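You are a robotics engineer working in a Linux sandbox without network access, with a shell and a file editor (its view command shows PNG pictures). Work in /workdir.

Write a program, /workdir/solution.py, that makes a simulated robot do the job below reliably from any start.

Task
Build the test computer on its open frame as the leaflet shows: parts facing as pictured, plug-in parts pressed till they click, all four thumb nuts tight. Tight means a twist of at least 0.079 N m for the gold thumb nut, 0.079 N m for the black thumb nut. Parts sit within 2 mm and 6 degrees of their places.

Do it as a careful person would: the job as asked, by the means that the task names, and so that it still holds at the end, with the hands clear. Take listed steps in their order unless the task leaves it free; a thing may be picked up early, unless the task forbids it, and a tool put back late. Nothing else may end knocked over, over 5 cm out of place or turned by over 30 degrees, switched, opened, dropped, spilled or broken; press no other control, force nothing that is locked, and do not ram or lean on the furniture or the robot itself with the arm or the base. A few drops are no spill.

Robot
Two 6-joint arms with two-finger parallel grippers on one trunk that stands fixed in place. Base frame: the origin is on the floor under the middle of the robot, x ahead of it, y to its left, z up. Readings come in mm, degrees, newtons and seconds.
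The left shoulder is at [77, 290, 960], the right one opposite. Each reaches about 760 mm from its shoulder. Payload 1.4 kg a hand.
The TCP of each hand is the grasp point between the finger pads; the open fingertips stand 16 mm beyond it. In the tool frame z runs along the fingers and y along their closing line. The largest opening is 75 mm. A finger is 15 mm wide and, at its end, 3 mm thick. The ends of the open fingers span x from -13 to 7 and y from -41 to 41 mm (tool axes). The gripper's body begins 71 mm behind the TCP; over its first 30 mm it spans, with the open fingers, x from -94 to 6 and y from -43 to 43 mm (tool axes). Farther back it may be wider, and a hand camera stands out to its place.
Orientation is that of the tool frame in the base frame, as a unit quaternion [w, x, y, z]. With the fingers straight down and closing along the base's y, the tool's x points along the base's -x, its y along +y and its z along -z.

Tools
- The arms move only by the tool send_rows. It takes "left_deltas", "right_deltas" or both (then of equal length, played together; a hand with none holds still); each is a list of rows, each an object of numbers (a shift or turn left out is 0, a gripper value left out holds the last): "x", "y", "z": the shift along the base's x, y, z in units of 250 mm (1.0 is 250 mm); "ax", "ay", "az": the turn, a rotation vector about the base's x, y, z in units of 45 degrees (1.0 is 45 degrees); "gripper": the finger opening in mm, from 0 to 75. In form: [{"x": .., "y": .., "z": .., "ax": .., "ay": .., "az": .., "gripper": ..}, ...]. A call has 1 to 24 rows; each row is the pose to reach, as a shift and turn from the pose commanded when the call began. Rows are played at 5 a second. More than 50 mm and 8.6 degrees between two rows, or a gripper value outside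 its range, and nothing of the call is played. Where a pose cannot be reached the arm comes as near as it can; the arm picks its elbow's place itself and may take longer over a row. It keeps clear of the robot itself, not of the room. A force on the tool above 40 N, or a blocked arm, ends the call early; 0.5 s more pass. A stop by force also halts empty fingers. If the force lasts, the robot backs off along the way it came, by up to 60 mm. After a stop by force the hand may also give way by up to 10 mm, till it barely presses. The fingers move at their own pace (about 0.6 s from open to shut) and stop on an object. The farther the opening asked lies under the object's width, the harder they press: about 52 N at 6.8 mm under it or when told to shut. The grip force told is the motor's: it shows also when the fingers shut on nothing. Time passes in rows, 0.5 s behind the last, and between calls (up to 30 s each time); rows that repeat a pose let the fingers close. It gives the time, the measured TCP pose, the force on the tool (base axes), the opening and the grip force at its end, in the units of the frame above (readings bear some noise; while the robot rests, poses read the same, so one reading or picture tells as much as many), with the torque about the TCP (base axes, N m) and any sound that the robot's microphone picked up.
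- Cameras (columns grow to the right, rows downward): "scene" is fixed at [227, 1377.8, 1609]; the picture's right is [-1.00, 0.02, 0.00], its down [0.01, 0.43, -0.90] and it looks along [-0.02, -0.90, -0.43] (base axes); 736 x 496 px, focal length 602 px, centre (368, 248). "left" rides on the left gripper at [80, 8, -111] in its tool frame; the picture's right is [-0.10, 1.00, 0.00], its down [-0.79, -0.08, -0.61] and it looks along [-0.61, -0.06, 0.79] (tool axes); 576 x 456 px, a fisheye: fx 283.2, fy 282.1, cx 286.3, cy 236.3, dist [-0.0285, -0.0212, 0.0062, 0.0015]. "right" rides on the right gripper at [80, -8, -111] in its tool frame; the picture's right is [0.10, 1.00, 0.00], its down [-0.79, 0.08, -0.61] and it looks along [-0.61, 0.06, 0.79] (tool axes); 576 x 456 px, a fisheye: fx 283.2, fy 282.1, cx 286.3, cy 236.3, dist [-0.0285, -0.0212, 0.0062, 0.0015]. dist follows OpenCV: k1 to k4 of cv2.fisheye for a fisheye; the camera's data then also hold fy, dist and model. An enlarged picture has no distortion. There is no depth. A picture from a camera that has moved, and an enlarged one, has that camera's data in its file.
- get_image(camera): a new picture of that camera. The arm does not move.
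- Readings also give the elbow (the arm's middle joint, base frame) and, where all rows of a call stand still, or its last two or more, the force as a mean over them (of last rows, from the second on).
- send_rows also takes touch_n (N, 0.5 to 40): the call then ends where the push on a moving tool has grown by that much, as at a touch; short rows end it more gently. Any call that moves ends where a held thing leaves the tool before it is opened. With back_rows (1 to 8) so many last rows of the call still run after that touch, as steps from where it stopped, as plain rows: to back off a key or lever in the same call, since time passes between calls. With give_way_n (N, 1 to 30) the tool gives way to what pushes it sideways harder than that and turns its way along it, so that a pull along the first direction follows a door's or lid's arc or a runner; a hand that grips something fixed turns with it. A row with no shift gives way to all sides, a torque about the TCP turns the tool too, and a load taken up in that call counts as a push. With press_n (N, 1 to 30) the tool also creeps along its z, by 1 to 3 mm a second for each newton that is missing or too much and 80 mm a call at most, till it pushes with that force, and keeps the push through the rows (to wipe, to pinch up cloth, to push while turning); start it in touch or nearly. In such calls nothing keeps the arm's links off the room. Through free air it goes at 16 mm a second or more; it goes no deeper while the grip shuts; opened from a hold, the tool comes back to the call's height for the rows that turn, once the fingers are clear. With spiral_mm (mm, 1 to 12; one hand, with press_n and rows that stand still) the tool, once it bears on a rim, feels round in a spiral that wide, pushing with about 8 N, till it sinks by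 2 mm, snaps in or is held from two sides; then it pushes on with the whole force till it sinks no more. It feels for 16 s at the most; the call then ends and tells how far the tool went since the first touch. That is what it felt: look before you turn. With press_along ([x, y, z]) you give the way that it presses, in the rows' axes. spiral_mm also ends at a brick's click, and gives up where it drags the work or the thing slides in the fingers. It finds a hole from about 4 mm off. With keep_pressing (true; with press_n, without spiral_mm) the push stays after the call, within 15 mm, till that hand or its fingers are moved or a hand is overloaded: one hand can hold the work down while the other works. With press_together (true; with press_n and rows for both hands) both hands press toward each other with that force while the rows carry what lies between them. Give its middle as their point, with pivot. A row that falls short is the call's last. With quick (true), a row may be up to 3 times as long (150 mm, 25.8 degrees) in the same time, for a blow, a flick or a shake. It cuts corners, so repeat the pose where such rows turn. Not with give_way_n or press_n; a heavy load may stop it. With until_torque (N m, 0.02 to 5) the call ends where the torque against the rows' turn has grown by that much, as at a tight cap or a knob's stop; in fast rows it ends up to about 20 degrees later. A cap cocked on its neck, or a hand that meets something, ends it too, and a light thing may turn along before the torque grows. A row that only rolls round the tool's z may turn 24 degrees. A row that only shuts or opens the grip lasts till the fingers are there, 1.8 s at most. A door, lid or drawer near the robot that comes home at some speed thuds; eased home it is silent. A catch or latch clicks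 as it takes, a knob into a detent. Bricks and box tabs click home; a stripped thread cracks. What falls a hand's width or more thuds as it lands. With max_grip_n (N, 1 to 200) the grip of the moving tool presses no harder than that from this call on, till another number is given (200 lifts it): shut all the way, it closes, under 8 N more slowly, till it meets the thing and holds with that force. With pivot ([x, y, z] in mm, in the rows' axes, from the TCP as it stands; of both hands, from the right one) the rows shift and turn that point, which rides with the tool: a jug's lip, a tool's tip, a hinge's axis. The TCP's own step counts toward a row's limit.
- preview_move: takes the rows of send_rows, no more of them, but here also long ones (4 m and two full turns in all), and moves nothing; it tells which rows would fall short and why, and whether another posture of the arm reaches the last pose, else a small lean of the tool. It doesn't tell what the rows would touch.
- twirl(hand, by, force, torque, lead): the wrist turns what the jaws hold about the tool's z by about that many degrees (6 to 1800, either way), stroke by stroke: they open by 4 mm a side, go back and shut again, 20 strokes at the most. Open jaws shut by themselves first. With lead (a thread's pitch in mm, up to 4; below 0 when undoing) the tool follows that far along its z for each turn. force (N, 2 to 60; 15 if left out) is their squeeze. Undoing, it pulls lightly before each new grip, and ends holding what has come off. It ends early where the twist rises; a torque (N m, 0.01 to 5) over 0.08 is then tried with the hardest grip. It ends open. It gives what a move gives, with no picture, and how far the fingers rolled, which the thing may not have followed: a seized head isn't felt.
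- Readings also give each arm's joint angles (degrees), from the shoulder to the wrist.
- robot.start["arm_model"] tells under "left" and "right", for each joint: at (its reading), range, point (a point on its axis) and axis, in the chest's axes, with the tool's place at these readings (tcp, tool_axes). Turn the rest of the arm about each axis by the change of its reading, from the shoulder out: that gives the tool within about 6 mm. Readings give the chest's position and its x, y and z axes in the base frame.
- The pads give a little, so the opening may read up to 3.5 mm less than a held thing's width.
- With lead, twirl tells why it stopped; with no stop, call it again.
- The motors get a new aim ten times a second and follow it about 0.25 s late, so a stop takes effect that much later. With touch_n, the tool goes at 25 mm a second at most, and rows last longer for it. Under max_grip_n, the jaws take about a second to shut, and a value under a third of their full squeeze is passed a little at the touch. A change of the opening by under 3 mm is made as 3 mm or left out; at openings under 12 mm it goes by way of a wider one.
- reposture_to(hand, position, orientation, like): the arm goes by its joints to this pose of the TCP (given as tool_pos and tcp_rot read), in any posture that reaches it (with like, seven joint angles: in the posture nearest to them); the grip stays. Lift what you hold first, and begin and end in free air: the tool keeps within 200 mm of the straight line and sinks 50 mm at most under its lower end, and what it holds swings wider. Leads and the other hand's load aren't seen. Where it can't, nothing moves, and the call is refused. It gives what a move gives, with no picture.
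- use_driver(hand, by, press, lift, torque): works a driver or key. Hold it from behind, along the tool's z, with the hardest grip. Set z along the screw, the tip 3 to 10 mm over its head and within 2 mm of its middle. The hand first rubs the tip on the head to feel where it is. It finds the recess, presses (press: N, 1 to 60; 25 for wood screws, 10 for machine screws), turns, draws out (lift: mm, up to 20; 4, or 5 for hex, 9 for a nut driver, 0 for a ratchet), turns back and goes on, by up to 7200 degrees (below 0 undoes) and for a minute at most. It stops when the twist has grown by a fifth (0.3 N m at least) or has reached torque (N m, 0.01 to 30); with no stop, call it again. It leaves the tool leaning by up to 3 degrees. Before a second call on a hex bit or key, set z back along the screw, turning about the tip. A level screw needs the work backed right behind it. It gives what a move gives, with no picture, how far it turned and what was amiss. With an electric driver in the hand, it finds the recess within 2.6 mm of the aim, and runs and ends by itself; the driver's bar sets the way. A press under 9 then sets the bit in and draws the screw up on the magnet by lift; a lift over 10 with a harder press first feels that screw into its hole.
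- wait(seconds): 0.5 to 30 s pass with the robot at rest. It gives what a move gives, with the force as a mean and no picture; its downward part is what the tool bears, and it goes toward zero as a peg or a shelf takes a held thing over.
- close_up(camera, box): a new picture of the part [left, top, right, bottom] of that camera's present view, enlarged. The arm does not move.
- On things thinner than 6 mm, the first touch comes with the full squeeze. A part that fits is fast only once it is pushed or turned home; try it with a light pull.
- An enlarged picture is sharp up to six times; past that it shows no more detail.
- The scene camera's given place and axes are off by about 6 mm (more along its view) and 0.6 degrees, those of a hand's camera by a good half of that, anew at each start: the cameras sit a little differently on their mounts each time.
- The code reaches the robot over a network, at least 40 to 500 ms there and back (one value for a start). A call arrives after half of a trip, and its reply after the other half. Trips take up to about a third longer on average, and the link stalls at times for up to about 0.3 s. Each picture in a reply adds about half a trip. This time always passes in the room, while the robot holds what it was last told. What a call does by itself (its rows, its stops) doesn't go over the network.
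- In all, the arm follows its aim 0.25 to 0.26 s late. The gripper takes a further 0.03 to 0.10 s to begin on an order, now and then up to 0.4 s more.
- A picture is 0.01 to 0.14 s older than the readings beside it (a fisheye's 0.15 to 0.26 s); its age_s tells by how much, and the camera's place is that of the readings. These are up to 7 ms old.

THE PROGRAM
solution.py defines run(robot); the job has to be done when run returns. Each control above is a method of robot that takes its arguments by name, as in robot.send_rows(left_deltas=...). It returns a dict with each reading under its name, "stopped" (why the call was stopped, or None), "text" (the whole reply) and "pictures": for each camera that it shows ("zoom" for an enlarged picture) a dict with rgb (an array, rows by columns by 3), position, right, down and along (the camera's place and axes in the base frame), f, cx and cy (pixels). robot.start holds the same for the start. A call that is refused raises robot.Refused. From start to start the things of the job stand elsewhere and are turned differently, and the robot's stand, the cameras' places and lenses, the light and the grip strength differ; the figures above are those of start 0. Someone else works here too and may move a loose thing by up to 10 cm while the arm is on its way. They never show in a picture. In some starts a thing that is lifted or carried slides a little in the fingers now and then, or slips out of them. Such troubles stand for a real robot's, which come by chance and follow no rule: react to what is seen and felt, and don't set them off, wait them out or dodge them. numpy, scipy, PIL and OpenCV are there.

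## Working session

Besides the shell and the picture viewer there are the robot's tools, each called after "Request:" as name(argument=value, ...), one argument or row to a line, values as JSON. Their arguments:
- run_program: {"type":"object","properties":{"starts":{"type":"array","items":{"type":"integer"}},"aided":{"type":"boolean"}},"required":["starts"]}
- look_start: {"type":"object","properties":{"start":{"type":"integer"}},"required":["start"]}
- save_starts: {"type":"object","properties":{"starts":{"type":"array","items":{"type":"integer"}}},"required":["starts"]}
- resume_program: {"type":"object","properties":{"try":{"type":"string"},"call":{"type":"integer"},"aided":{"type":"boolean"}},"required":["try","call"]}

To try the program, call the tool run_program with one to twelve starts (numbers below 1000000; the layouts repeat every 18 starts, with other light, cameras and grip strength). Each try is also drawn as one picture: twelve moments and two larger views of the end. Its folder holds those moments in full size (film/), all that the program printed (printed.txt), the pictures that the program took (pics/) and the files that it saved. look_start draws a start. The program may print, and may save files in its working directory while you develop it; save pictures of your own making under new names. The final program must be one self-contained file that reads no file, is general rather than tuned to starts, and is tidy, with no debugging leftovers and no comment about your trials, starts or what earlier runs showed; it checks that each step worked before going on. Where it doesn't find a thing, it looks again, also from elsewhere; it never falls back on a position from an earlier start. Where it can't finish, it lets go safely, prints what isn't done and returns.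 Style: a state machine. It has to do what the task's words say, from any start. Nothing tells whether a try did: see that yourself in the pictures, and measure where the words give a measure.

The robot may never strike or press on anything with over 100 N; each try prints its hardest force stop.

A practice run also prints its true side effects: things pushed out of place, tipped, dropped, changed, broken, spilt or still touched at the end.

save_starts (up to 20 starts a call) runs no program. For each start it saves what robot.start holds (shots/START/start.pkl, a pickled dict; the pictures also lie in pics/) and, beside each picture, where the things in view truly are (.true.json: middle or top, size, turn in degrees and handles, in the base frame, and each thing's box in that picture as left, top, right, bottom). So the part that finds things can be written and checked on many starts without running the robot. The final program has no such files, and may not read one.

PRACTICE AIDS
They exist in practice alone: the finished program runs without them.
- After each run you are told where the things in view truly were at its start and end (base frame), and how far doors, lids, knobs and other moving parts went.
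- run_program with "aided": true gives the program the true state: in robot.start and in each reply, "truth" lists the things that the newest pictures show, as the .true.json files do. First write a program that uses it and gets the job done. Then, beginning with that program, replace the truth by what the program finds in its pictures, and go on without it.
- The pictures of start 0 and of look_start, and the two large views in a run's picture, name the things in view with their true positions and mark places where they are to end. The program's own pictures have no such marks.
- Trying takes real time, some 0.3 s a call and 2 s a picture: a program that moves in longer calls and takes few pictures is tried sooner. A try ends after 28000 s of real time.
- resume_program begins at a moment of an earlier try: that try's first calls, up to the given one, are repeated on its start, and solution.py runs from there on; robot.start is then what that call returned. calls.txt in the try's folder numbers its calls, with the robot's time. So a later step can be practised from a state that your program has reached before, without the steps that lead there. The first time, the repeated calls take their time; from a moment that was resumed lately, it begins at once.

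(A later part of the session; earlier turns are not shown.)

```bash
cd /workdir && sed -n 1,300p src/h_plan.py
```

```text
# ------------------------------------------------------------------ clearance

def sheet(corners, step):
    """Points spread over a quadrilateral."""
    a, b, c, d = np.array(corners, float)
    rows = np.linspace(0, 1, math.ceil(max(norm(d - a), norm(c - b)) / step) + 1)
    ends = [(a + share * (d - a), b + share * (c - b)) for share in rows]
    return np.vstack([np.linspace(first, last, math.ceil(norm(last - first) / step) + 1) for first, last in ends])


def skin(solid, step):
    """Points spread over the sides of a solid."""
    under, over = np.split(solid.corners, 2)
    sides = [(under[k - 1], under[k], over[k], over[k - 1]) for k in range(len(under))]
    points = np.vstack([sheet(side, step) for side in sides + ([under, over] if len(under) == 4 else [])])
    return points[spaced(points, range(len(points)), step / 2, len(points))]


class Glove:
    """Points on a shut hand, with the way each moves as it opens and the extra margin that it needs."""

    def __init__(self):
        groups = []
        for side in (1, -1):
            for k, (first, second) in enumerate(zip(FINGER_LEVELS, FINGER_LEVELS[1:])):
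                for face in (2, 3):
                    corners = [(x, side * ring[face], ring[0]) for ring, xs in ((first, (first[1], 6.6)), (second, (6.6, second[1])))
                               for x in xs]
                    groups.append((sheet(corners, 5.0 + 5 * k), side, k * (face - 2)))
            groups.append((sheet([(x, side * 25, z) for x, z in ((-94, -52), (7, -52), (7, -66), (-94, -66))], 14), side, 2))
        groups += [(skin(solid, 20.0), 0, 3) for solid in hand_body()]
        self.points = np.vstack([points for points, _, _ in groups])
        self.sides = np.concatenate([np.full(len(points), side) for points, side, _ in groups])
        self.extras = np.concatenate([np.full(len(points), extra) for points, _, extra in groups])
        self.few = np.unique(np.r_[ConvexHull(self.points + np.outer(self.sides, (0, 15, 0))).vertices])
        self.basis = np.c_[self.points, np.ones(len(self.points)), self.sides / 2].T.astype(np.float32)

    def at(self, tools, openings, chosen=slice(None)):
        frames = np.concatenate([tools[:, :3], tools[:, :3, 1:2] * openings[:, None, None]], 2, dtype=np.float32)
        basis = self.basis[:, chosen]
        return (frames.reshape(-1, 5) @ basis).reshape(len(tools), 3, basis.shape[1]).swapaxes(1, 2)


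GLOVE = Glove()


class Relief:
    """The heights of a scene on a millimetre grid, widened by growing margins."""

    CORNER, SIZE = np.array([150, -750]), np.array([850, 1500])
    WIDER, HIGHER = (1, 3, 5, 8, 12, 17), np.array([0.6, 1.0, 1.2, 4.0, 8.0, 12.0])
    GAPS = np.array([2.7, 4.7, 6.7])

    def __init__(self, things, base=None):
        self.plain = np.full(self.SIZE, BENCH_TOP - 200, np.float32) if base is None else base.plain.copy()
        for shape, frame in things:
            for solid in shape.solids:
                self.stamp(solid, frame)

    def maps(self):
        maps, heights = [], self.plain
        for step in range(1, self.WIDER[-1] + 1):
            heights = cv2.dilate(heights, cv2.getStructuringElement(cv2.MORPH_RECT if step % 2 else cv2.MORPH_CROSS, (3, 3)))
            if step in self.WIDER:
                maps.append(heights + np.float32(self.HIGHER[len(maps)]))
        return np.stack(maps)

    def stamp(self, solid, frame):
        corners = apply(frame, solid.corners)[:, :2] - self.CORNER
        low, high = (np.clip(limit, 0, self.SIZE).astype(int) for limit in (corners.min(0), corners.max(0) + 2))
        normals = solid.normals @ frame[:3, :3].T
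        offsets = solid.offsets + normals @ frame[:3, 3] + 0.5 * np.hypot(normals[:, 0], normals[:, 1])
        x, y = (np.arange(a, b) + corner for a, b, corner in zip(low, high, self.CORNER))
        rise = np.where(np.abs(normals[:, 2]) < 1e-5, 1e-5, normals[:, 2])
        bounds = (offsets - np.multiply.outer(x, normals[:, 0])[:, None] - np.multiply.outer(y, normals[:, 1])) / rise
        top, bottom = bounds[..., rise > 0].min(-1), bounds[..., rise < 0].max(-1)
        patch = self.plain[low[0]:high[0], low[1]:high[1]]
        np.maximum(patch, np.where(top >= bottom, top, -np.inf), out=patch)

    @classmethod
    def cells(cls, points):
        x, y = (np.clip(points[..., k] + float(0.5 - cls.CORNER[k]), 0, float(cls.SIZE[k] - 1)).astype(np.int32) for k in (0, 1))
        return x * int(cls.SIZE[1]) + y

    def spaces(self, low, high):
        """For each cell, the distance to the nearest one whose height over the bench lies outside a range."""
        inside = (self.plain > BENCH_TOP + low) & (self.plain < BENCH_TOP + high)
        return cv2.distanceTransform(inside.astype(np.uint8), cv2.DIST_L2, 5)

    def heights(self, points):
        return self.plain.take(self.cells(points))

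    def clear(self, points, margins):
        layers = np.minimum(margins, len(self.WIDER) - 1).astype(np.int32) * self.plain.size
        return (points[..., 2] >= self.maps.take(self.cells(points) + layers)).all(-1)

    def room(self, tools, widths, grades=3):
        """For each hand pose, the widest of the finger gaps that is clear from above; -1 for none."""
        room, left = np.full(len(tools), -1), np.arange(len(tools))
        for grade, finger_gap in enumerate(self.GAPS[:grades]):
            for chosen in (GLOVE.few, slice(None)):
                fits = [self.clear(GLOVE.at(tools[part], np.minimum(widths[part] + 2 * finger_gap, 75), chosen),
                                   GLOVE.extras[chosen] + grade) for part in np.array_split(left, len(left) // 300 + 1)]
                left = left[np.concatenate(fits)]
            room[left] = grade
        return room


# --------------------------------------------------------------------- grasps

STAND_OFF = 55.0
SHUT_TIPS = oblong((-5.9, 6.6), (-2.8, 2.8), TIP)


def backed(distance):
    """The step of a hand back along its fingers."""
    return pose((0, 0, -distance))


class Grasps:
    """Tool poses in a thing's own frame, with the widths that the fingers meet, a cost and the widest finger gap for each."""

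    def __init__(self, frames, widths, costs, rooms=None):
        self.frames, self.widths, self.costs = np.array(frames), np.array(widths, float), np.array(costs, float)
        self.rooms = np.full(len(self.costs), 2) if rooms is None else np.array(rooms)

    def some(self, chosen):
        return Grasps(self.frames[chosen], self.widths[chosen], self.costs[chosen], self.rooms[chosen])


def grasps_at(pinch, kind):
    """Frame, width and cost of the ways to put the pads on two faces."""
    face, half = pinch.face, pinch.size / 2
    pad = np.array([(x, z) for z in np.arange(0.5, 27, 1.0) for x in np.arange(6.1, -5.9 - 0.87 * z, -1.0)])
    anchors = [np.zeros(2)] + [sign * half * axis * 0.7 for axis in np.eye(2)[half > 26] for sign in (1, -1)]
    for anchor, angle in itertools.product(anchors, np.radians(np.arange(0, 360, 15))):
        way = np.array([math.sin(angle), -math.cos(angle)])
        behind = (half + np.sign(way) * anchor) / (np.abs(way) + 1e-9)
        entry = int(behind[1] <= behind[0])
        for bite, flip in itertools.product(pinch.bites, (1, -1)):
            axes = np.c_[np.cross(flip * pinch.across, way @ face), flip * pinch.across, way @ face]
            tip = anchor + way * ((bite - 6.3 * abs(way[1 - entry])) / abs(way[entry]) - behind[entry])
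            touching = tip + np.outer(pad[:, 0], face @ axes[:, 0]) - np.outer(pad[:, 1], way)
            touching = touching[(np.abs(touching) <= half).all(1)]
            if bite < pinch.size[entry] + 3 and len(touching) >= 30:
                arm = norm(face @ (kind.centre - pinch.middle) - touching.mean(0))
                cost = (36 + 0.12 * arm * min(kind.weight, 4.0) + 0.25 * arm) / math.sqrt(min(len(touching), 300)) - 2.0
                yield pose(pinch.middle + (tip - TIP * way) @ face, axes), pinch.width, cost


def own_rooms(shape, frames, widths):
    """For each grasp, the widest of the finger gaps with which the hand slips over a shape; -1 for none."""
    rooms = np.full(len(frames), -1)
    for grade, finger_gap in enumerate(Relief.GAPS):
        good = np.flatnonzero(rooms == grade - 1)
        for back in (0, 12, 26, 45):
            points = GLOVE.at(frames[good] @ backed(back), np.minimum(widths[good] + 2 * finger_gap, 75))
            owner, spot = np.nonzero(((points > shape.low - 8) & (points < shape.high + 8)).all(-1))
            touch = [shape.distance(points[owner[part], spot[part]]) < 0.4 + 2.0 * GLOVE.extras[spot[part]]
                     for part in np.array_split(np.arange(len(owner)), len(owner) // 5000 + 1)]
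            good = np.delete(good, owner[np.concatenate(touch)])
        rooms[good] = grade
    return rooms


@functools.lru_cache(maxsize=None)
def grasps_of(kind):
    """The grasps that the hand can slip over the thing along its fingers."""
    grasps = Grasps(*zip(*(grasp for pinch in kind.pinches for grasp in grasps_at(pinch, kind))))
    grasps.rooms = own_rooms(kind.shape, grasps.frames, grasps.widths)
    return grasps.some(grasps.rooms >= 0)


def one_grasp(kind, frame, width):
    return Grasps([frame], [width], [0.0], np.maximum(own_rooms(kind.shape, frame[None], np.array([width])), 0))


def hands_apart(first, second):
    """Whether two hands keep clear of each other, for all pairs out of two sets of grasps."""
    grid, corner, step = hand_field()
    result = np.zeros((len(first.frames), len(second.frames)), bool)
    points = GLOVE.at(second.frames, second.widths + 14, slice(None, None, 3))
    for k, (frame, width) in enumerate(zip(first.frames, first.widths)):
        local = apply(inverse(frame), points)
        local[..., 1] = np.abs(local[..., 1]) - (width / 2 + 7) * (local[..., 2] > -66)
        cells = np.clip(np.rint((local - corner) / step), 0, np.array(grid.shape) - 1).astype(int)
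        result[k] = (grid[tuple(np.moveaxis(cells, -1, 0))] > 7.0 + 3.0 * GLOVE.extras[::3]).all(1)
    return result


@functools.lru_cache(maxsize=None)
def hand_field():
    """Distances from a shut hand on a grid."""
    corner, step = np.array([-140.0, -60.0, -240.0]), 4.0
    cells = np.stack(np.meshgrid(np.arange(72), np.arange(40), np.arange(76), indexing="ij"), -1)
    shape = hand_shape(0.0)
    return np.array([shape.distance(corner + step * layer.reshape(-1, 3)) for layer in cells]).reshape(72, 40, 76), corner, step


# ---------------------------------------------------------------------- routes

SHALLOWER = np.array([0.0, 1.5, 3.0])


class Move:
    """What to do next with a thing: the arm, its grasp, the thing's pose and the opening to come or go with."""

    def __init__(self, action, arm, grasp, width, place, opening, cost, shift=None):
        self.action, self.arm, self.grasp, self.width = action, arm, grasp, width
        self.place, self.opening, self.cost, self.shift = place, opening, cost, shift


def towed(thing, point, shift, steps=6):
    """The poses of a thing on the bench while one of its points is moved along."""
    frames, frame, gyration = [], thing.pose, 0.57 * thing.shape.radius
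    for k in range(steps):
        arm = (point + k * shift / steps - apply(frame, thing.kind.centre)) * (1, 1, 0)
        swing = math.degrees(np.cross(arm, shift / steps)[2] / (arm @ arm + gyration ** 2))
        frame = shifted(turned_about(frame, point + k * shift / steps, rz(swing)), shift / steps)
        frames.append(frame)
    return np.array(frames)


class Planner:
    """Finds the cheapest way to bring a thing to a goal, regrasping it on the bench or in the air where needed."""

    REGRASP, HANDOVER = 12.0, 10.0

    def __init__(self, scene):
        self.scene, self.arms = scene, scene.arms

    def bare(self):
        return Relief([(self.scene.bench.shape, self.scene.bench.pose)])

    def relief(self, *without, extra=()):
        things = [(thing.shape, thing.pose) for thing in self.scene.placed() if thing.hand is None and thing not in without]
        return Relief([*things, *extra], self.bare)

    def reach_costs(self, arm, tools):
        """How awkward tool poses are for an arm; infinite where it can't take them."""
        q = arm.calibration.roughly(tools)
        room = leeway(q)
        wrist = tools[..., :3, 3] - tools[..., :3, :3] @ WRIST_TO_TCP
        camera = placed(tools, np.array([[95.0, 0.0, -120.0]]))[..., 0, :]
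        good = (room > 1.0) & (np.minimum(wrist[..., 0], camera[..., 0]) > 170)
        return np.where(good, 16.0 / (np.maximum(room, 0) + 2.0) + (np.maximum(60.0 - q[..., 2], 0) / 14) ** 2, np.inf)

    def standing_costs(self, grasps, places, relief, upright=1.0, care=1.0, steep=0.4):
        """Cost and finger room for each place, arm and grasp, for a thing that is taken or left from above."""
        tools = places[:, None] @ grasps.frames
        costs = np.full((len(places), 2, len(grasps.frames)), np.inf)
        where = np.nonzero(tools[..., 2, 2] < -steep)
        tools = tools[where]
        above = tools.copy()
        above[:, 2, 3] += 25.0
        spare = np.array([arm.calibration.leeway(above) for arm in self.arms])
        reach = np.where(spare > -2, [self.reach_costs(arm, tools) for arm in self.arms] + 0.4 * np.maximum(4 - spare, 0), np.inf)
        room = np.full(len(tools), -1)
        useful = np.isfinite(reach).any(0)
        room[useful] = np.minimum(relief.room(tools[useful], grasps.widths[where[1]][useful]), grasps.rooms[where[1]][useful])
        tilt = np.degrees(np.arccos(-np.maximum(tools[:, 2, 2], -1)))
        costs[where[0], :, where[1]] = (care * reach + np.array([2.5, 0.8, 0.0, np.inf])[room] + upright * (tilt / 35) ** 2
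                                        + (upright - 1) * (tilt / 35) ** 4).T
        rooms = np.zeros((len(places), len(grasps.frames)), int)
        rooms[where] = room
        return costs, rooms

    def taking_costs(self, grasps, places, relief, whole):
        """The same for a hand that comes and goes along its fingers. whole: the scene with the thing itself."""
        costs, rooms = self.standing_costs(grasps, places, relief, steep=0.12)
        place, index = np.nonzero(np.isfinite(costs).any(1))
        tools = places[place] @ grasps.frames[index] @ backed(STAND_OFF)
        free = whole.room(tools, grasps.widths[index] + 2 * Relief.GAPS[rooms[place, index]], 1) >= 0
        costs[place, :, index] += np.where([free & (arm.calibration.leeway(tools) > 0) for arm in self.arms], 0.0, np.inf).T
        return costs, rooms

    def free_spots(self, relief, radius, banned=None):
        """Bare places on the mat and the trays with room for a thing: some near each arm and some near both."""
        heights = relief.plain if banned is None else np.maximum(relief.plain, banned.plain)
        space = sum(cv2.distanceTransform((np.abs(heights - floor) < 1.0).astype(np.uint8), cv2.DIST_L2, 5)[::10, ::10]
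                    for floor in (BENCH_TOP, BENCH_TOP + 4.0))
        inland = relief.spaces(-1.0, np.inf)[::10, ::10]
        cells = np.argwhere((space > radius + 10) & (inland > radius + 24))
        points = np.c_[cells * 10 + Relief.CORNER, heights[::10, ::10][tuple(cells.T)]]
        distances = [np.linalg.norm(points[:, :2] - arm.chain.base[:2], axis=1) for arm in self.arms]
        roominess = (3.0 * np.minimum(space - radius, 35) + 1.5 * np.minimum(inland - radius, 90))[tuple(cells.T)]
        chosen = [spaced(points, np.argsort(1.5 * np.abs(distance - 380) - roominess + 0.25 * np.abs(points[:, 1])), 60.0, count)
                  for distance, count in zip([*distances, np.maximum(*distances)], (4, 4, 3))]
        return points[np.unique(np.concatenate(chosen)).astype(int)]

    def bench_places(self, kind, relief, rests, banned=None):
        spots = self.free_spots(relief, 0.8 * kind.shape.radius, banned)
        return np.array([pose(spot, rz(yaw)) @ rest for spot in spots for rest in rests for yaw in range(0, 360, 45)]).reshape(-1, 4, 4)

    def air_places(self, kind):
        count = 400
```

```bash
cd /workdir && sed -n 301,520p src/h_plan.py; cat src/d_parts.py
```

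```text
        random = np.random.default_rng(1)
        places = np.tile(np.eye(4), (count, 1, 1))
        places[:, :3, :3] = Rotation.random(count, random_state=1).as_matrix()
        middles = random.uniform((370, -50, 935), (470, 50, 965), (count, 3))
        places[:, :3, 3] = middles - places[:, :3, :3] @ kind.shape.middle
        return places

    def air_costs(self, grasps, places):
        """Cost for each place, arm and grasp of holding a thing in the air with the hand on its own side."""
        tools = places[:, None] @ grasps.frames
        costs = np.full((len(places), 2, len(grasps.frames)), np.inf)
        for k, arm in enumerate(self.arms):
            where = np.nonzero((tools[..., 2, 2] < -0.15) & (arm.chain.mirror * tools[..., 1, 2] < -0.1))
            costs[where[0], k, where[1]] = self.reach_costs(arm, tools[where]) + 1.0 + tools[where][:, 2, 2] + np.where(
                arm.calibration.leeway(tools[where] @ backed(STAND_OFF)) > 3, 0, np.inf)
        return costs

    def plan(self, thing, goal, shunned=()):
        """The next move for a thing on the bench or in a hand, or None."""
        grasps = grasps_of(thing.kind)
        if thing.hand is None:
            start, rooms = self.taking_costs(grasps, thing.pose[None], self.relief(thing), self.relief())
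            start = start[0] + grasps.costs + self.penalties(grasps, shunned)
        else:
            held = [one_grasp(thing.kind, inverse(thing.local) @ backed(back), thing.width) for back in SHALLOWER]
            grasps = Grasps(*(np.concatenate([getattr(each, field) for each in (*held, grasps)]) for field in vars(grasps)))
            grasps.costs[:len(held)] = np.inf
            start = np.full((2, len(grasps.frames)), np.inf)
            start[self.arms.index(thing.hand), :len(held)] = SHALLOWER ** 2
        if not np.isfinite(start).any():
            return None
        stations = [("deliver", *goal.options(self, thing, grasps))]
        ahead = {"deliver": stations[0][2]}
        if (start + ahead["deliver"].min(0, initial=np.inf)).min() > start.min() + goal.good_enough:
            stations += self.detours(thing, grasps, start, ahead, shunned)
        totals = [ahead[action] + start for action, *_ in stations]
        choice = int(np.argmin([total.min(initial=np.inf) for total in totals]))
        if not np.isfinite(totals[choice]).any():
            return None
        action, places, _, leaving = stations[choice]
        place, side, index = np.unravel_index(totals[choice].argmin(), totals[choice].shape)
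        cost, width = totals[choice].min(), grasps.widths[index]
        if thing.hand is None:
            return Move("pick", self.arms[side], grasps.frames[index], width, thing.pose, width + 2 * Relief.GAPS[rooms[0, index]], cost)
        if action == "hand_over":
            index = leaving[place, side, index]
            width = grasps.widths[index]
            return Move(action, self.arms[1 - side], grasps.frames[index], width, places[place], width + 16, cost)
        return Move(action, self.arms[side], grasps.frames[index], width, places[place], width + 2 * Relief.GAPS[leaving[place, index]], cost)

    def penalties(self, grasps, shunned):
        """Makes grasps dearer that are like ones that have failed."""
        result = np.zeros((2, len(grasps.frames)))
        for arm, frame in shunned:
            near = np.linalg.norm(grasps.frames[:, :3, 3] - frame[:3, 3], axis=1) < 12
            result[self.arms.index(arm)] += 3.0 * (near & (np.einsum("kij,ij->k", grasps.frames[:, :3, :3], frame[:3, :3]) > 2.9))
        return result

    def detours(self, thing, grasps, start, ahead, shunned):
        """Adds the costs to the goal by way of the bench and of the other hand."""
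        kind, relief = thing.kind, self.relief(thing)
        taking = grasps.costs + self.penalties(grasps, shunned)
        firm, leaning = kind.stands
        spots = self.bench_places(kind, relief, firm + leaning)
        standing, rooms = self.taking_costs(grasps, spots, relief, relief)
        after = np.arange(len(spots)).reshape(-1, len(firm + leaning), 8)
        after[:, len(firm):] = after[:, :1]
        meetings = self.air_places(kind)
        holding = self.air_costs(grasps, meetings) if kind.shape.radius > 25 else np.zeros((0, 2, len(grasps.frames)))
        partners = np.zeros(holding.shape, int)
        apart = hands_apart(grasps, grasps) if len(holding) else None
        value = ahead["deliver"].min(0, initial=np.inf)
        for _ in range(4):
            ahead["put_down"] = standing + (standing + taking + value).min((1, 2), keepdims=True)[after.ravel()] + self.REGRASP
            ahead["hand_over"] = np.full(holding.shape, np.inf)
            for place, side in itertools.product(range(len(holding)), (0, 1)):
                onward = holding[place, 1 - side] + taking[1 - side] + value[1 - side]
                givers, takers = np.flatnonzero(np.isfinite(holding[place, side])), np.flatnonzero(np.isfinite(onward))
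                if len(givers) and len(takers):
                    pairs = np.where(apart[np.ix_(givers, takers)], onward[takers], np.inf)
                    ahead["hand_over"][place, side, givers] = holding[place, side, givers] + pairs.min(1) + self.HANDOVER
                    partners[place, side, givers] = takers[pairs.argmin(1)]
            value = np.min([costs.min(0, initial=np.inf) for costs in ahead.values()], axis=0)
            if np.isfinite(start + value).any():
                break
        return [("put_down", spots, standing, rooms), ("hand_over", meetings, holding, partners)]

    def prod(self, thing, attempt):
        """The arm, the tool's pose on a standing part and the opening for pressing on its top."""
        size, crown = np.ptp(thing.shape.corners, axis=0)[:2], thing.kind.crown
        along, across = np.eye(3)[np.argsort(-size)]
        tips, touches = SHUT_TIPS, []
        tilts = [np.eye(3), *(turn(axis * angle) for axis in (along, across) for angle in range(-40, 41, 10) if angle)]
        for tilt, closing in itertools.product(tilts, (along, -along, across, -across)):
            axes = tilt @ np.c_[np.cross(closing, -UP), closing, -UP]
            touching = tips[tips @ axes[2] < (tips @ axes[2]).min() + 0.1]
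            spread = size.max() > 40 and abs(axes[:, 1] @ along) > 0.999
            wobble = (size.min() < 20 < size.max() / 2) * (12.5 - np.ptp(touching @ axes.T @ across)) * (0.2 + 0.1 * norm(crown[:2]))
            touches.append((pose(crown - axes @ touching.mean(0), axes), 0.35 * size.max() * spread, wobble))
        touches = Grasps(*zip(*touches))
        costs = self.standing_costs(touches, raised(thing.pose, 5.0)[None], self.relief(), 3.0)[0][0] + touches.costs
        if not np.isfinite(costs).any():
            raise Trouble(f"the top of the {thing.name} is out of reach")
        for side, index in np.argwhere(np.isfinite(costs)):
            arm, frame = self.arms[side], touches.frames[index]
            strength = arm.strength(arm.calibration.exact(thing.pose @ frame), apply(inverse(frame), crown))
            costs[side, index] += max(36.0 + 4 * attempt - strength, 0.0) * (0.3 + 0.3 * attempt)
        side, index = np.unravel_index(costs.argmin(), costs.shape)
        return self.arms[side], touches.frames[index], touches.widths[index]

    def vantage(self, arm, thing):
        """The way to a pose from which an idle hand's camera sees a held part from the side, or None."""
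        holder, mount, lens = thing.hand, arm.calibration.mount, arm.lens
        foot = apply(thing.pose, (*thing.shape.middle[:2], thing.shape.low[2] + 10.0))
        hands = [hand_axes(yaw, pitch) for yaw in range(-150, 151, 15) for pitch in (-5, 10, 25)]
        tools = np.array([pose(foot - axes @ apply(mount, (0, 0, far)), axes) for axes in hands for far in (240, 290, 340)])
        eyes, points = tools @ mount, GLOVE.at(tools, np.full(len(tools), 75.0))
        costs = self.reach_costs(arm, tools) + np.linalg.norm(eyes[:, :3, 3] - foot, axis=1) / 100 - 8 * np.abs(eyes[:, :3, 2] @ holder.tool[:3, 1])
        apart = (placed(tools, -WRIST_TO_TCP[None])[:, 0, 1] - apply(holder.tool, -WRIST_TO_TCP)[1]) * arm.chain.mirror
        costs[(apart < 115) | (eyes[:, 0, 3] < 230) | ~self.relief().clear(points, np.full(points.shape[1], 5))] = np.inf
        rated = []
        for k in np.argsort(costs)[:min(np.isfinite(costs).sum(), 30)]:
            if min(hand_shape(75.0).distance(apply(inverse(raised(holder.tool, up)), points[k, ::2])).min() for up in (-25, 25, 75)) > 20:
                lens.eye = eyes[k]
                rated.append((costs[k] - 8 * self.scene.exposure(lens, thing), k))
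        for _, k in sorted(rated)[:3]:
            with contextlib.suppress(Trouble):
                return self.way(arm, arm.calibration.exact(tools[k]))

    # ---- drawing the frame nearer

    def berth(self):
        """Where the frame is handiest: between the trays, near the bench's edge, toward the left arm."""
        bench, frame = self.scene.bench.pose, self.scene.computer.pose
        square = rz(wrap(heading(bench) - heading(frame), 90)) @ frame[:3, :3]
        reach = np.abs(self.scene.computer.kind.shape.corners @ (bench[:3, :3].T @ square).T).max(0)
        x = max(BENCH_X[0] + reach[0] + 6.0, apply(inverse(bench), (430, 0, 0))[0])
        right, left = RACK_AT[1] + 120 + reach[1], -104 - reach[1]
        return pose(apply(bench, (x, max(left - 18.0, (left + right) / 2), 0)), square)

    @staticmethod
    def remoteness(frame, berth):
        away = (frame - berth)[:2, 3]
        return math.hypot(away[0], 0.6 * away[1]) + 1.2 * max(gap(frame, berth)[1] - 3.0, 0.0)

    def lane(self, berth, margin):
        """A block over the ground that the frame covers on its way."""
        corners = np.vstack([apply(frame, self.scene.computer.kind.shape.corners) for frame in (self.scene.computer.pose, berth)])
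        corners = np.vstack([corners[:, :2] + margin * rz(angle)[:2, 0] for angle in range(0, 360, 45)])
        return Shape([prism(corners[ConvexHull(corners).vertices], (BENCH_TOP - 10, BENCH_TOP + 200), None, sharp=False)])

    def reserved(self):
        """The strip beside the rack, if a flat fan is yet to be tipped up there."""
        strip = Shape([box((-130, 130), (-250, -100), (0, 100), None, pose(RACK_AT), sharp=False)])
        return [(strip, self.scene.bench.pose) for fan in self.scene.named("fan") if fan.local is not None and lean(fan.pose) > 60]

    def pull(self, berth):
        """The pull at a stud that brings the frame nearest to its berth, or None."""
        computer, relief = self.scene.computer, self.relief(self.scene.computer)
        rim = sheet([(-103, -123, 0), (103, -123, 0), (103, 123, 0), (-103, 123, 0)], 4.0)
        feet = oblong((-94, 94), (-112, 112), 0)
        grasps = grasps_of(computer.kind)
        standing, _ = self.standing_costs(grasps, computer.pose[None], self.relief())

        def distance(frame):
            return self.remoteness(frame, berth)

        pulls = []
        for stud, length, angle in itertools.product(STUDS, (15, 25, 35, 50, 65), range(0, 360, 15)):
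            shift = length * rz(angle)[:, 0]
            frames = towed(computer, apply(computer.pose, (*stud, 0)), shift)
            if (distance(frames[-1]) < distance(computer.pose) - 6 and relief.heights(placed(frames[1:], rim)).max() < BENCH_TOP + 1
                    and relief.heights(placed(frames, feet)).min() > BENCH_TOP - 1):
                own = np.linalg.norm(grasps.frames[:, :2, 3] - stud, axis=1) < 40
                ends = np.array([shifted(tool, shift) for tool in computer.pose @ grasps.frames])
                costs = standing[0] + grasps.costs + [np.where(own, self.reach_costs(arm, ends), np.inf) for arm in self.arms]
                side, k = np.unravel_index(costs.argmin(), costs.shape)
                cost = distance(frames[-1]) + costs.min()
                pulls.append(Move("draw", self.arms[side], grasps.frames[k], grasps.widths[k], frames[-1], 22.0, cost, shift))
        return min((move for move in pulls if np.isfinite(move.cost)), key=lambda move: move.cost, default=None)

    # ---- ways through the air

    def lifted(self, arm, q, height, aside):
        """Joint positions on the way up to a height, as far as the joints allow, and out from beside the other hand."""
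        tool = arm.calibration.tool(Posture(q, np.zeros(6)))
        near = gap(tool, self.arms[arm is self.arms[0]].tool)[0] < 220
        shift = np.array([0.0, near * aside * arm.chain.mirror, max(height - tool[2, 3], 0.0)])
        return [q] if norm(shift) < 2 else [q, *arm.line(tool, shifted(tool, shift))]

    def passes(self, arm, first, last, relief):
        """Whether the hand and its load get from one posture to another with room to spare."""
        count = math.ceil(np.abs(last - first).max() / 1.5) + 1
        tools = np.array([arm.calibration.tool(Posture(q, np.zeros(6))) for q in np.linspace(first, last, count + 1)])
        points = GLOVE.at(tools, np.full(len(tools), arm.opening))
        if arm.load is not None:
            points = np.concatenate([points, placed(tools @ arm.load.local, arm.load.kind.skin)], axis=1)
        if not relief.clear(points, np.full(points.shape[1], 5)).all():
            return False
        other = self.arms[arm is self.arms[0]]
        obstacles = [(hand_shape(75.0), other.tool)] + ([(other.load.shape, other.load.pose)] if other.load else [])
        for shape, frame in obstacles:
            local = apply(inverse(frame), points[:, ::2].reshape(-1, 3))
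            local = local[np.linalg.norm(local - shape.middle, axis=1) < shape.radius + 12]
            if len(local) and shape.distance(local).min() < 6.0:
                return False
        return True

    def way(self, arm, q):
        """Joint positions that lead to q: up, across and down."""
        relief = self.relief()
        for aside, height in itertools.product((0, 60, 130), BENCH_TOP + np.arange(40, 330, 35)):
            rise, fall = self.lifted(arm, arm.goal, height, aside), self.lifted(arm, q, height, aside)
            for between in ([], [arm.resting]):
                stops = [rise[-1], *between, fall[-1]]
                if (not between or height > BENCH_TOP + 220) and all(self.passes(arm, a, b, relief) for a, b in zip(stops, stops[1:])):
                    return rise[1:] + between + fall[::-1]
        raise Trouble(f"no free way for the {arm.side} arm")


# --------------------------------------------------------------------- kinds

class Pinch:
    """Two opposite faces for the fingers: their middle, the direction across them and their measures."""

    def __init__(self, middle, across, width, length, height, bites=(7.0, 13.0, 22.0), up=UP):
        self.middle, self.across, self.width = np.array(middle, float), np.array(across, float), width
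        self.face = np.array([np.cross(up, across), up], float)
        self.size, self.bites = np.array([length, height], float), bites


class Kind:
    """A sort of thing: its shape, telling colour, weight in newtons, how often it repeats round z and where to press it."""

    def __init__(self, shape, mark, weight, pinches=(), repeats=1, centre=None, rests=None, crown=(0, 0)):
        self.shape, self.mark, self.weight = shape, np.array(mark, float), weight
        self.pinches, self.repeats = pinches, repeats
        self.centre = shape.middle if centre is None else np.array(centre, float)
        self.rests = rests or self.find_rests()
        above = np.array([(*crown, 150.0)]) + [(x, y, 0) for x in (-3, 0, 3) for y in (-3, 0, 3)]
        self.crown = np.array([*crown, 150 - min(150, *(shape.cast(point, -UP[None])[0][0] for point in above))])
        marked = [solid for solid in shape.solids if np.abs(solid.colour - self.mark).max() < 25]
        areas = np.array([ConvexHull(solid.corners).area for solid in marked])
        self.mark_at = marked[areas.argmax()].corners.mean(0) if areas.max() > 0.4 * areas.sum() else shape.middle
        self.patch = min(areas.sum() / 4, 1.5 * shape.radius ** 2)

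    def skin(self):
        """Points on its outside, for checking that it is carried clear."""
        hull = ConvexHull(self.shape.corners)
        sides = self.shape.corners[np.vstack([hull.simplices[:, :2], hull.simplices[:, 1:], hull.simplices[:, ::2]])]
        points = np.vstack([self.shape.corners[hull.vertices], points_along(sides, 6.0)[0]])
        return points[spaced(points, range(len(points)), 9.0, 400)]

    def stands(self):
        """The poses in which it may be left. A small thing may also be left leaning, to fall onto its foot."""
        turns = [pose(axes=rz(360 * k / self.repeats)) for k in range(self.repeats * (self.repeats <= 4))]
        stands = [rest @ each for rest in self.rests for each in ([pose()] if rest[2, 2] > 0.99 else turns) if rest[2, 2] > -0.9]
        leaning = [pose(axes=turn(21.0 * rz(angle)[:, 0])) for angle in range(0, 360, 90) if self.shape.radius < 20]
        return stands, [raised(frame, -apply(frame, self.shape.corners)[:, 2].min()) for frame in leaning]

    def find_rests(self):
        """The poses in which it lies firmly on a level top, upright ones first."""
        hull = ConvexHull(self.shape.corners)
        rests, seen = [], []
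        for plane in sorted(hull.equations, key=lambda plane: plane[2]):
            down = plane[:3]
            key = np.r_[down[2], math.hypot(*down[:2]) * np.exp(1j * self.repeats * math.atan2(down[1], down[0]))]
            if any(np.abs(key - other).max() < 0.1 for other in seen):
                continue
            hinge = np.cross(down, -UP) if abs(down[2]) < 0.9999 else np.array([1.0, 0.0, 0.0])
            rest = pose(axes=turn(unit(hinge) * math.degrees(math.acos(np.clip(-down[2], -1, 1)))))
            centre, corners = apply(rest, self.centre), apply(rest, self.shape.corners)
            floor = corners[:, 2].min()
            foot = cv2.convexHull(corners[corners[:, 2] < floor + 0.1, :2].astype(np.float32))
            if cv2.pointPolygonTest(foot, tuple(centre[:2]), True) > 0.09 * (centre[2] - floor):
                seen.append(key)
                rests.append(shifted(rest, (-centre[0], -centre[1], -floor)))
        return rests


ALONG_X, ALONG_Y = (1, 0, 0), (0, 1, 0)


def square_pinches(width, zs):
    return [Pinch((0, 0, sum(zs) / 2), across, width, width, zs[1] - zs[0]) for across in (ALONG_X, ALONG_Y)]


def nut_kind(colour):
    pinches = [Pinch((0, 0, 6.8), rz(angle)[:, 0], 13.5, 13.5, 13.5, (7.0, 10.0)) for angle in range(0, 180, 15)]
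    return Kind(nut_model(colour), colour, 0.1, pinches, 16)


def catalogue():
    spacers = [Pinch((x, y, PLATE_TOP + 5), rz(angle)[:, 0], 8.5, 9, 10, (7.5,)) for x, y in STUDS for angle in (0, 60, 120)]
    cooler = [Pinch((0, 0, 70.6), ALONG_X, 35.8, 79.8, 70.3), *square_pinches(37, (0, 13)),
              *(Pinch((0, y, 70.6), UP, 70.3, 50, 35.8, (9.0, 13.0), ALONG_X) for y in (-6, 0, 6)),
              *(Pinch((x, side * 41.8, 39), ALONG_Y, 3, 26, 14, (10.0, 12.0)) for x in (-28, -30, -32) for side in (1, -1))]
    ears = [Pinch((0, side * 45, 3.5), ALONG_X, 18, 12, 7, (6.0, 8.0)) for side in (1, -1)]
    return {
        "frame": Kind(frame_model(), (60, 61, 61), 24.0, spacers),
        "mainboard": Kind(board_model(), GREEN, 3.4, [Pinch((-53.5, 0, 3.5), ALONG_X, 27.3, 50, 7, (6.0,))], centre=(15, 0, 5)),
        "gold nut": nut_kind(GOLD),
        "black nut": nut_kind(BLACK),
        "processor": Kind(processor_model(), SILVER, 0.3, [Pinch((0, 0, 2.3), ALONG_X, 40, 26, 4.7, (4.2,))]),
        "contact frame": Kind(contact_frame_model(), RED, 0.3, [Pinch((0, 0, 3.5), ALONG_X, 54, 50, 7, (6.0, 8.0)), *ears], 2),
        "heat sink": Kind(heat_sink_model(), (34, 57, 96), 0.1, square_pinches(20, (0, 17.9)), 4, (0, 0, 7)),
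        "power module": Kind(power_model(), (175, 148, 50), 0.3, [Pinch((-8, 0.2, 24), ALONG_Y, 8.1, 30, 25),
                                                                  Pinch((0, 0, 5.5), ALONG_X, 50, 8, 11, (6.5,))]),
        "memory": Kind(memory_model(), (94, 72, 140), 0.3, [Pinch((0, 0, 20), ALONG_X, 7, 129, 24),
                                                            Pinch((0, 0, 16.4), UP, 32.8, 50, 6.8, (5.8,), ALONG_X)]),
        "cooler": Kind(cooler_model(), COPPER, 2.5, cooler, centre=(-3, 0, 52)),
        "fan": Kind(fan_model(), (46, 48, 48), 0.8, [Pinch((0, 0, 0), ALONG_X, 25, 80, 80)],
                    rests=[pose((0, 0, 40)), *(pose((0, 0, 12.5), ry(angle)) for angle in (90, -90))]),
        "button": Kind(button_model(), BLACK, 0.1, square_pinches(16, (0.8, 17.1)), 4),
        "drive": Kind(drive_model(), (70, 126, 130), 0.6, [Pinch((0, 0, 50), ALONG_Y, 7, 70, 100),
                                                           Pinch((0, 0, 40), ALONG_X, 70, 7, 50, (6.0,))]),
        "card": Kind(card_model(), (128, 60, 62), 1.5, [Pinch((-11, 7.5, 41), ALONG_Y, 16.7, 109, 50),
                                                        Pinch((-11, 8.3, 41.1), UP, 49.8, 50, 15, (11.0,), ALONG_Y),
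                                                        Pinch((0, 0, 34), UP, 68, 50, 3.4, (6.2,), ALONG_Y)], crown=(0, 9.5)),
    }
```

```bash
cd /workdir && cat src/f_arm.py src/b_kin.py
```

```text
# ---------------------------------------------------------------------- arms

class Trouble(Exception):
    """A step did not go as it should."""


class Arm:
    """One arm. Poses given to it are true ones: it allows for calibration, friction, load and soft joints."""

    STIFFNESS = np.array([80.0, 80.0, 80.0, 10.0, 10.0, 10.0]) * 1000 * np.pi / 180
    LAG = np.array([0.25, 0.75, 0.6, 0.55, 0.45, 0.33])
    RUN_UP = np.array([0.35, 0.8, 0.8, 0.8, 0.7, 0.7])
    PACE = np.array([0.2, 0.12, 0.12, 0.16, 0.2, 1.0])

    def __init__(self, robot, side, belief):
        self.robot, self.side, self.chain = robot, side, Chain(side)
        self.posture, self.clicks = Posture(np.zeros(6), np.zeros(6)), 0
        self.note(robot.start)
        self.aim = self.posture.q.copy()
        self.lens = View(robot.start["pictures"][side])
        self.calibration = Calibration(self.chain, inverse(self.chain.tool(self.aim)) @ self.lens.read, belief)
        self.leads = np.array([-self.LAG, self.LAG])
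        self.resting = self.chain.joints(pose((350, 430 * self.chain.mirror, 1000), hand_axes(10 * self.chain.mirror, 8)))
        self.goal, self.load, self.gain, self.oriented, self.watching = self.aim.copy(), None, np.ones(3), False, False

    @property
    def tool(self):
        return self.calibration.tool(self.posture)

    @property
    def eye(self):
        return self.calibration.eye(self.posture)

    def note(self, reply):
        w, x, y, z = reply[self.side + "_tcp_rot"]
        self.posture.q = self.chain.joints(pose(reply[self.side + "_tool_pos"], Rotation.from_quat((x, y, z, w)).as_matrix()))
        self.opening, self.force = reply[self.side + "_gripper_width"], np.array(reply[self.side + "_ft_force"])
        self.moment = np.array(reply[self.side + "_moment"])
        self.reply, self.heard = reply, " ".join(line for line in reply["text"].splitlines() if line.startswith("heard"))
        self.clicks += "click" in self.heard or "snap" in self.heard

    def picture(self, box=None):
        if box is None:
            picture = self.robot.get_image(camera=self.side)["pictures"][self.side]
        else:
            picture = self.robot.close_up(camera=self.side, box=[float(edge) for edge in box])["pictures"]["zoom"]
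        view = View(picture, gain=self.gain)
        self.posture.q = self.chain.joints(view.read @ inverse(self.calibration.mount))
        self.calibration.wander(1.0)
        view.eye = self.eye
        return view

    def yielding(self, q, force, point):
        """Degrees that the joints give way to a force at a point in the tool frame."""
        points, hinges, tool = self.chain.links(q)
        return (np.cross(apply(tool, point) - points, force) * hinges).sum(1) / self.STIFFNESS

    def command(self, q, way):
        """The joint command under which the arm stops at q when it comes from a given side."""
        aim = q + self.leads.mean(0) + way * (self.leads[1] - self.leads[0]) / 2
        if self.load is not None:
            aim = aim + self.yielding(q, UP * self.load.kind.weight, apply(self.load.local, self.load.kind.centre))
        return aim

    def play(self, aims, opening=None, **options):
        """Sends joint commands as rows."""
        aims = [np.clip(aim, np.maximum(JOINT_LOW, (-180, -180, 16, -180, -180, -180)) + 0.1, JOINT_HIGH - 0.1) for aim in aims]
        while aims:
            part, aims, start = aims[:24], aims[24:], self.chain.tool(self.aim)
            steps = [np.r_[(tool[:3, 3] - start[:3, 3]) / 250, turn_of(tool[:3, :3] @ start[:3, :3].T) / 45]
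                     for tool in map(self.chain.tool, part)]
            rows = [dict(zip(("x", "y", "z", "ax", "ay", "az"), map(float, step))) for step in steps]
            if opening is not None:
                rows[0]["gripper"] = opening
            self.note(self.robot.send_rows(**{self.side + "_deltas": rows}, **options))
            self.calibration.wander(np.abs(part[-1] - self.aim).max())
            for aim in part:
                self.posture.trend = np.clip(self.posture.trend + (aim - self.aim) / self.LAG, -1, 1)
                self.aim = aim
            if self.reply["stopped"] or "out of reach" in self.reply["text"]:
                reason = self.reply["stopped"] or "out of reach"
                self.relax()
                raise Trouble(f"the {self.side} arm was stopped: {reason}")

    def relax(self):
        """Makes the present pose the commanded one."""
        self.aim, self.goal = self.posture.q.copy(), self.posture.q.copy()
        tool = self.chain.tool(self.aim)
        x, y, z, w = Rotation.from_matrix(tool[:3, :3]).as_quat()
        self.note(self.robot.reposture_to(hand=self.side, position=tool[:3, 3].tolist(), orientation=[w, x, y, z]))

    def timed(self, aims, speed):
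        """Rows along a string of commands that start and end gently. speed: millimetres a row at the most."""
        aims = np.array([self.aim, *aims])
        shares = np.linspace(0, 1, 9)[1:, None]
        fine = np.vstack([aims[:1], *(a + shares * (b - a) for a, b in zip(aims, aims[1:]))])
        tools = [self.chain.tool(q) for q in fine]
        steps = np.c_[[gap(a, b) for a, b in zip(tools, tools[1:])], np.abs(np.diff(fine, axis=0))]
        limits = np.r_[speed, min(7.5, speed / 3), np.maximum(speed * self.PACE, 1.5)]
        clock = np.cumsum(np.r_[0.0, (steps / limits).max(1) + 1e-9])
        count = math.ceil(clock[-1]) + 2
        pace = np.minimum(np.minimum(np.arange(1, count + 1), np.arange(count, 0, -1)), 3.0)
        pace = np.full(count, 1.0) if count < 5 else pace
        while clock[-1] * pace.max() / pace.sum() > 1.0:
            pace = np.insert(pace, len(pace) // 2, pace.max())
        moments = np.cumsum(pace) / pace.sum() * clock[-1]
        rows = np.stack([np.interp(moments, clock, joint) for joint in fine.T], 1)
        return [*rows, rows[-1]]

    def commands(self, path):
        """Commands for a string of joint positions, each leading in the direction in which the joint moves."""
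        aims, way, last = [], self.posture.trend, self.goal
        for q in path:
            way = np.clip(way + (q - last) / 0.1, -1, 1)
            aims.append(self.command(q, way))
            last = q
        return aims

    def follow(self, path, speed=40.0):
        rows = self.timed(self.commands(path), speed)
        self.play(rows + rows[-1:] * 2 * (speed > 20))
        self.goal = path[-1]

    def line(self, start, end):
        """Joint positions along the straight way between two poses."""
        count = math.ceil(max(gap(start, end)) / 8) + 1
        path = [self.calibration.exact(blend(start, end, share)) for share in np.linspace(0, 1, count + 1)[1:]]
        return [within_range(q) for q in path]

    def slide(self, tool, speed=12.0):
        self.follow(self.line(self.tool, tool), speed)

    def approach(self, tool, back):
        """Comes to a pose from a little way back, with every joint running up from a known side."""
        start = within_range(self.calibration.exact(shifted(tool, back)))
        step = self.calibration.exact(tool) - start
        way = np.where(np.abs(step) > 0.15, np.sign(step), (1, 1, 1, 1, 1, self.chain.mirror))
        q = self.calibration.exact(tool, way)
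        behind = q - way * np.maximum(np.abs(step), self.RUN_UP)
        first, second, last = self.command(behind, -way), self.command(behind, way), self.command(q, way)
        count = max(4, math.ceil(norm(back) / 6))
        rows = self.timed([first], 15.0) + [second + (last - second) * share for share in np.linspace(0, 1, count + 1)]
        self.play([*rows, last])
        self.goal = q
        if (self.tool - tool)[:3, 3] @ unit(back) < 2.5:
            self.learn_leads(q, (way > 0).astype(int))

    def learn_leads(self, q, side):
        effect = self.chain.jacobian(q) * np.repeat((1.0, 2.5), 3)[:, None]
        miss = np.clip(np.linalg.solve(effect.T @ effect + 0.8 * np.eye(6), effect.T @ effect @ (q - self.posture.q)), -1, 1)
        self.leads[side, np.arange(6)] += 0.5 * miss
        self.leads[1 - side, np.arange(6)] += 0.2 * miss
        self.leads = np.clip(self.leads, [-2.4 * self.LAG, 0 * self.LAG], [0 * self.LAG, 2.4 * self.LAG])

    def strength(self, q, point):
        """The hardest downward push at a point in the tool frame that the soft joints allow."""
        far, wide = gap(self.chain.tool(q), self.chain.tool(q + self.yielding(q, -20.0 * UP, point)))
        return 20.0 * min(112.0 / far, 18.5 / wide)

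    def push(self, tool, force, point, rows=5):
        """Aims at a pose and leans toward it with a force that acts at a point in the tool frame."""
        q = self.calibration.exact(tool)
        aim = self.command(q, np.zeros(6)) + self.yielding(q, force, point)
        far, wide = gap(self.chain.tool(self.aim), self.chain.tool(aim))
        rows = max(rows, math.ceil(max(far / 30, wide / 5)))
        self.play([self.aim + (aim - self.aim) * share for share in (*np.linspace(0, 1, rows + 1)[1:], 1.0)])
        self.goal = self.posture.q.copy()

    def lean_on(self, way, point):
        """Carries a push on to the hardest that the robot's own pressing gives, and lets it off."""
        q = self.posture.q
        creep = apply(self.chain.tool(q + self.yielding(q, way, point)) - self.chain.tool(q), point)
        self.play([self.aim] * 10, press_n=min(34.0 * unit(creep) @ way, 30.0), press_along=unit(creep).tolist())
        trace("leant", self.force, self.heard)
        self.relax()

    def haul(self, path, force, point):
        """Moves along joint positions against a force."""
        forces = np.broadcast_to(force, (len(path), 3))
        aims = [aim + self.yielding(q, load, point) for aim, q, load in zip(self.commands(path), path, forces)]
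        self.play(self.timed(aims, 6.0))
        self.goal = self.posture.q.copy()

    def stir(self, tool, radius, force, point):
        """Presses down at a pose while going round it in ever smaller circles."""
        angles = np.radians(np.arange(0, 22 * 50, 50))
        ways = np.c_[np.cos(angles), np.sin(angles), 0 * angles]
        sizes = np.linspace(1.0, 0.25, len(ways))
        path = [self.calibration.exact(shifted(tool, radius * size * way)) for size, way in zip(sizes, ways)]
        forces = [force * (0.25 * size * np.cross(UP, way) - UP) for size, way in zip(sizes, ways)]
        aims = [aim + self.yielding(q, load, point) for aim, q, load in zip(self.commands(path), path, forces)]
        q = self.calibration.exact(tool)
        self.play([*aims, *[self.command(q, np.zeros(6)) + self.yielding(q, -force * UP, point)] * 2])
        self.goal = self.posture.q.copy()

    def spin(self, tool, angle, step, force=np.zeros(3), middle=None, opening=None):
        """Turns the hand from a pose about a vertical axis, by so many degrees a row, after setting the fingers."""
        count, middle = math.ceil(abs(angle) / step), tool[:3, 3] if middle is None else middle
        shares = np.r_[0.5, np.arange(1.5, count + 1), count + 1] / (count + 1)
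        path = [self.calibration.exact(turned_about(tool, middle, rz(angle * share))) for share in shares]
        aims = [aim + self.yielding(q, force, np.zeros(3)) for aim, q in zip(self.commands(path), path)]
        self.play([self.aim] * (opening is not None) + [*aims, aims[-1]], opening, quick=step > 7)
        self.goal = path[-1]

    def grip(self, opening):
        self.note(self.robot.send_rows(**{self.side + "_deltas": [{"gripper": float(np.clip(opening, 0, 75))}] * 2}))


def within_range(q):
    """The nearest joint position that the arm can take. An overstretched one is drawn in without turning the hand."""
    short = max(21.0 - q[2], 0.0)
    back = min(short, 7.2) / 2
    return np.clip(q + (0, -back, short, back - short, 0, 0), JOINT_LOW, JOINT_HIGH)

# ---------------------------------------------------------------- kinematics

JOINT_LOW = np.array([-100.0, -88.0, 2.0, -88.0, 12.0, -118.0])
JOINT_HIGH = np.array([100.0, 118.0, 165.0, 88.0, 168.0, 118.0])
UPPER_ARM = 264.0
FOREARM = np.array([245.0, 0.0, 60.0])
WRIST_LINK = 74.0
WRIST_TO_TCP = np.array([44.0, 0.0, 166.3])
FLANGE = np.array([[0.0, 0.0, 1.0], [0.0, 1.0, 0.0], [-1.0, 0.0, 0.0]])


class Chain:
    """Forward and inverse kinematics of one arm."""

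    def __init__(self, side):
        self.mirror = 1.0 if side == "left" else -1.0
        self.base = np.array([60.0, 300.0 * self.mirror, 960.0])

    def links(self, q):
        """Points and axes of the six joints, and the tool's pose."""
        m = self.mirror
        swing = rz(-m * q[0])
        shoulder = self.base + swing[:, 0] * 20.0
        elbow = shoulder + swing @ ry(q[1])[:, 2] * UPPER_ARM
        knuckle = elbow + swing @ ry(q[1] + q[2] - 90) @ FOREARM
        link = swing @ ry(q[1] + q[2] + q[3] - 90)
        wrist = knuckle + link[:, 0] * WRIST_LINK
        axes = link @ rz(m * (q[4] - 90)) @ rx(-m * q[5]) @ FLANGE
        points = np.array([self.base, shoulder, elbow, knuckle, wrist, wrist])
        side = swing[:, 1]
        hinges = np.array([-m * UP, side, side, side, m * link[:, 2], -m * axes[:, 2]])
        return points, hinges, pose(wrist + axes @ WRIST_TO_TCP, axes)

    def tool(self, q):
        return self.links(q)[2]

    def jacobian(self, q):
        """Shift (mm) and turn (degrees) of the tool for one degree at each joint."""
        points, hinges, tool = self.links(q)
        return np.vstack([np.radians(np.cross(hinges, tool[:3, 3] - points)).T, hinges.T])

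    def joints(self, tools):
        """Joint angles for one or many tool poses, with the elbow up. Too far a pose gives an overstretched elbow."""
        m = self.mirror
        axes = tools[..., :3, :3]
        wrist = tools[..., :3, 3] - axes @ WRIST_TO_TCP - self.base
        azimuth = np.arctan2(wrist[..., 1], wrist[..., 0])
        cos, sin = np.cos(azimuth)[..., None], np.sin(azimuth)[..., None]
        rows = axes @ FLANGE.T
        forward, side = cos * rows[..., 0, :] + sin * rows[..., 1, :], cos * rows[..., 1, :] - sin * rows[..., 0, :]
        pitch = np.arctan2(-rows[..., 2, 0], forward[..., 0])
        bend = np.arcsin(np.clip(side[..., 0], -1, 1))
        roll = np.arctan2(-side[..., 2], side[..., 1])
        ahead = np.hypot(wrist[..., 0], wrist[..., 1]) - 20.0 - WRIST_LINK * np.cos(pitch)
        above = wrist[..., 2] + WRIST_LINK * np.sin(pitch)
        reach, fore = np.hypot(ahead, above), math.hypot(FOREARM[0], FOREARM[2])
        inner = np.arccos(np.clip((UPPER_ARM ** 2 + reach ** 2 - fore ** 2) / (2 * UPPER_ARM * reach), -1, 1))
        crook = np.arccos(np.clip((reach ** 2 - UPPER_ARM ** 2 - fore ** 2) / (2 * UPPER_ARM * fore), -1, 1))
        second = np.arctan2(ahead, above) - inner
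        third = crook + math.atan2(FOREARM[2], FOREARM[0]) - np.maximum(reach / (UPPER_ARM + fore) - 1, 0)
        fourth = wrap(pitch + np.pi / 2 - second - third, 2 * np.pi)
        return np.degrees(np.stack([-m * azimuth, second, third, fourth, np.pi / 2 + m * bend, -m * roll], -1))


def leeway(q):
    """Degrees left before a joint ends or the elbow is stretched; negative where out of reach."""
    return np.minimum(np.minimum(q - JOINT_LOW, JOINT_HIGH - q).min(-1), (q[..., 2] - 19.0) / 2)
```

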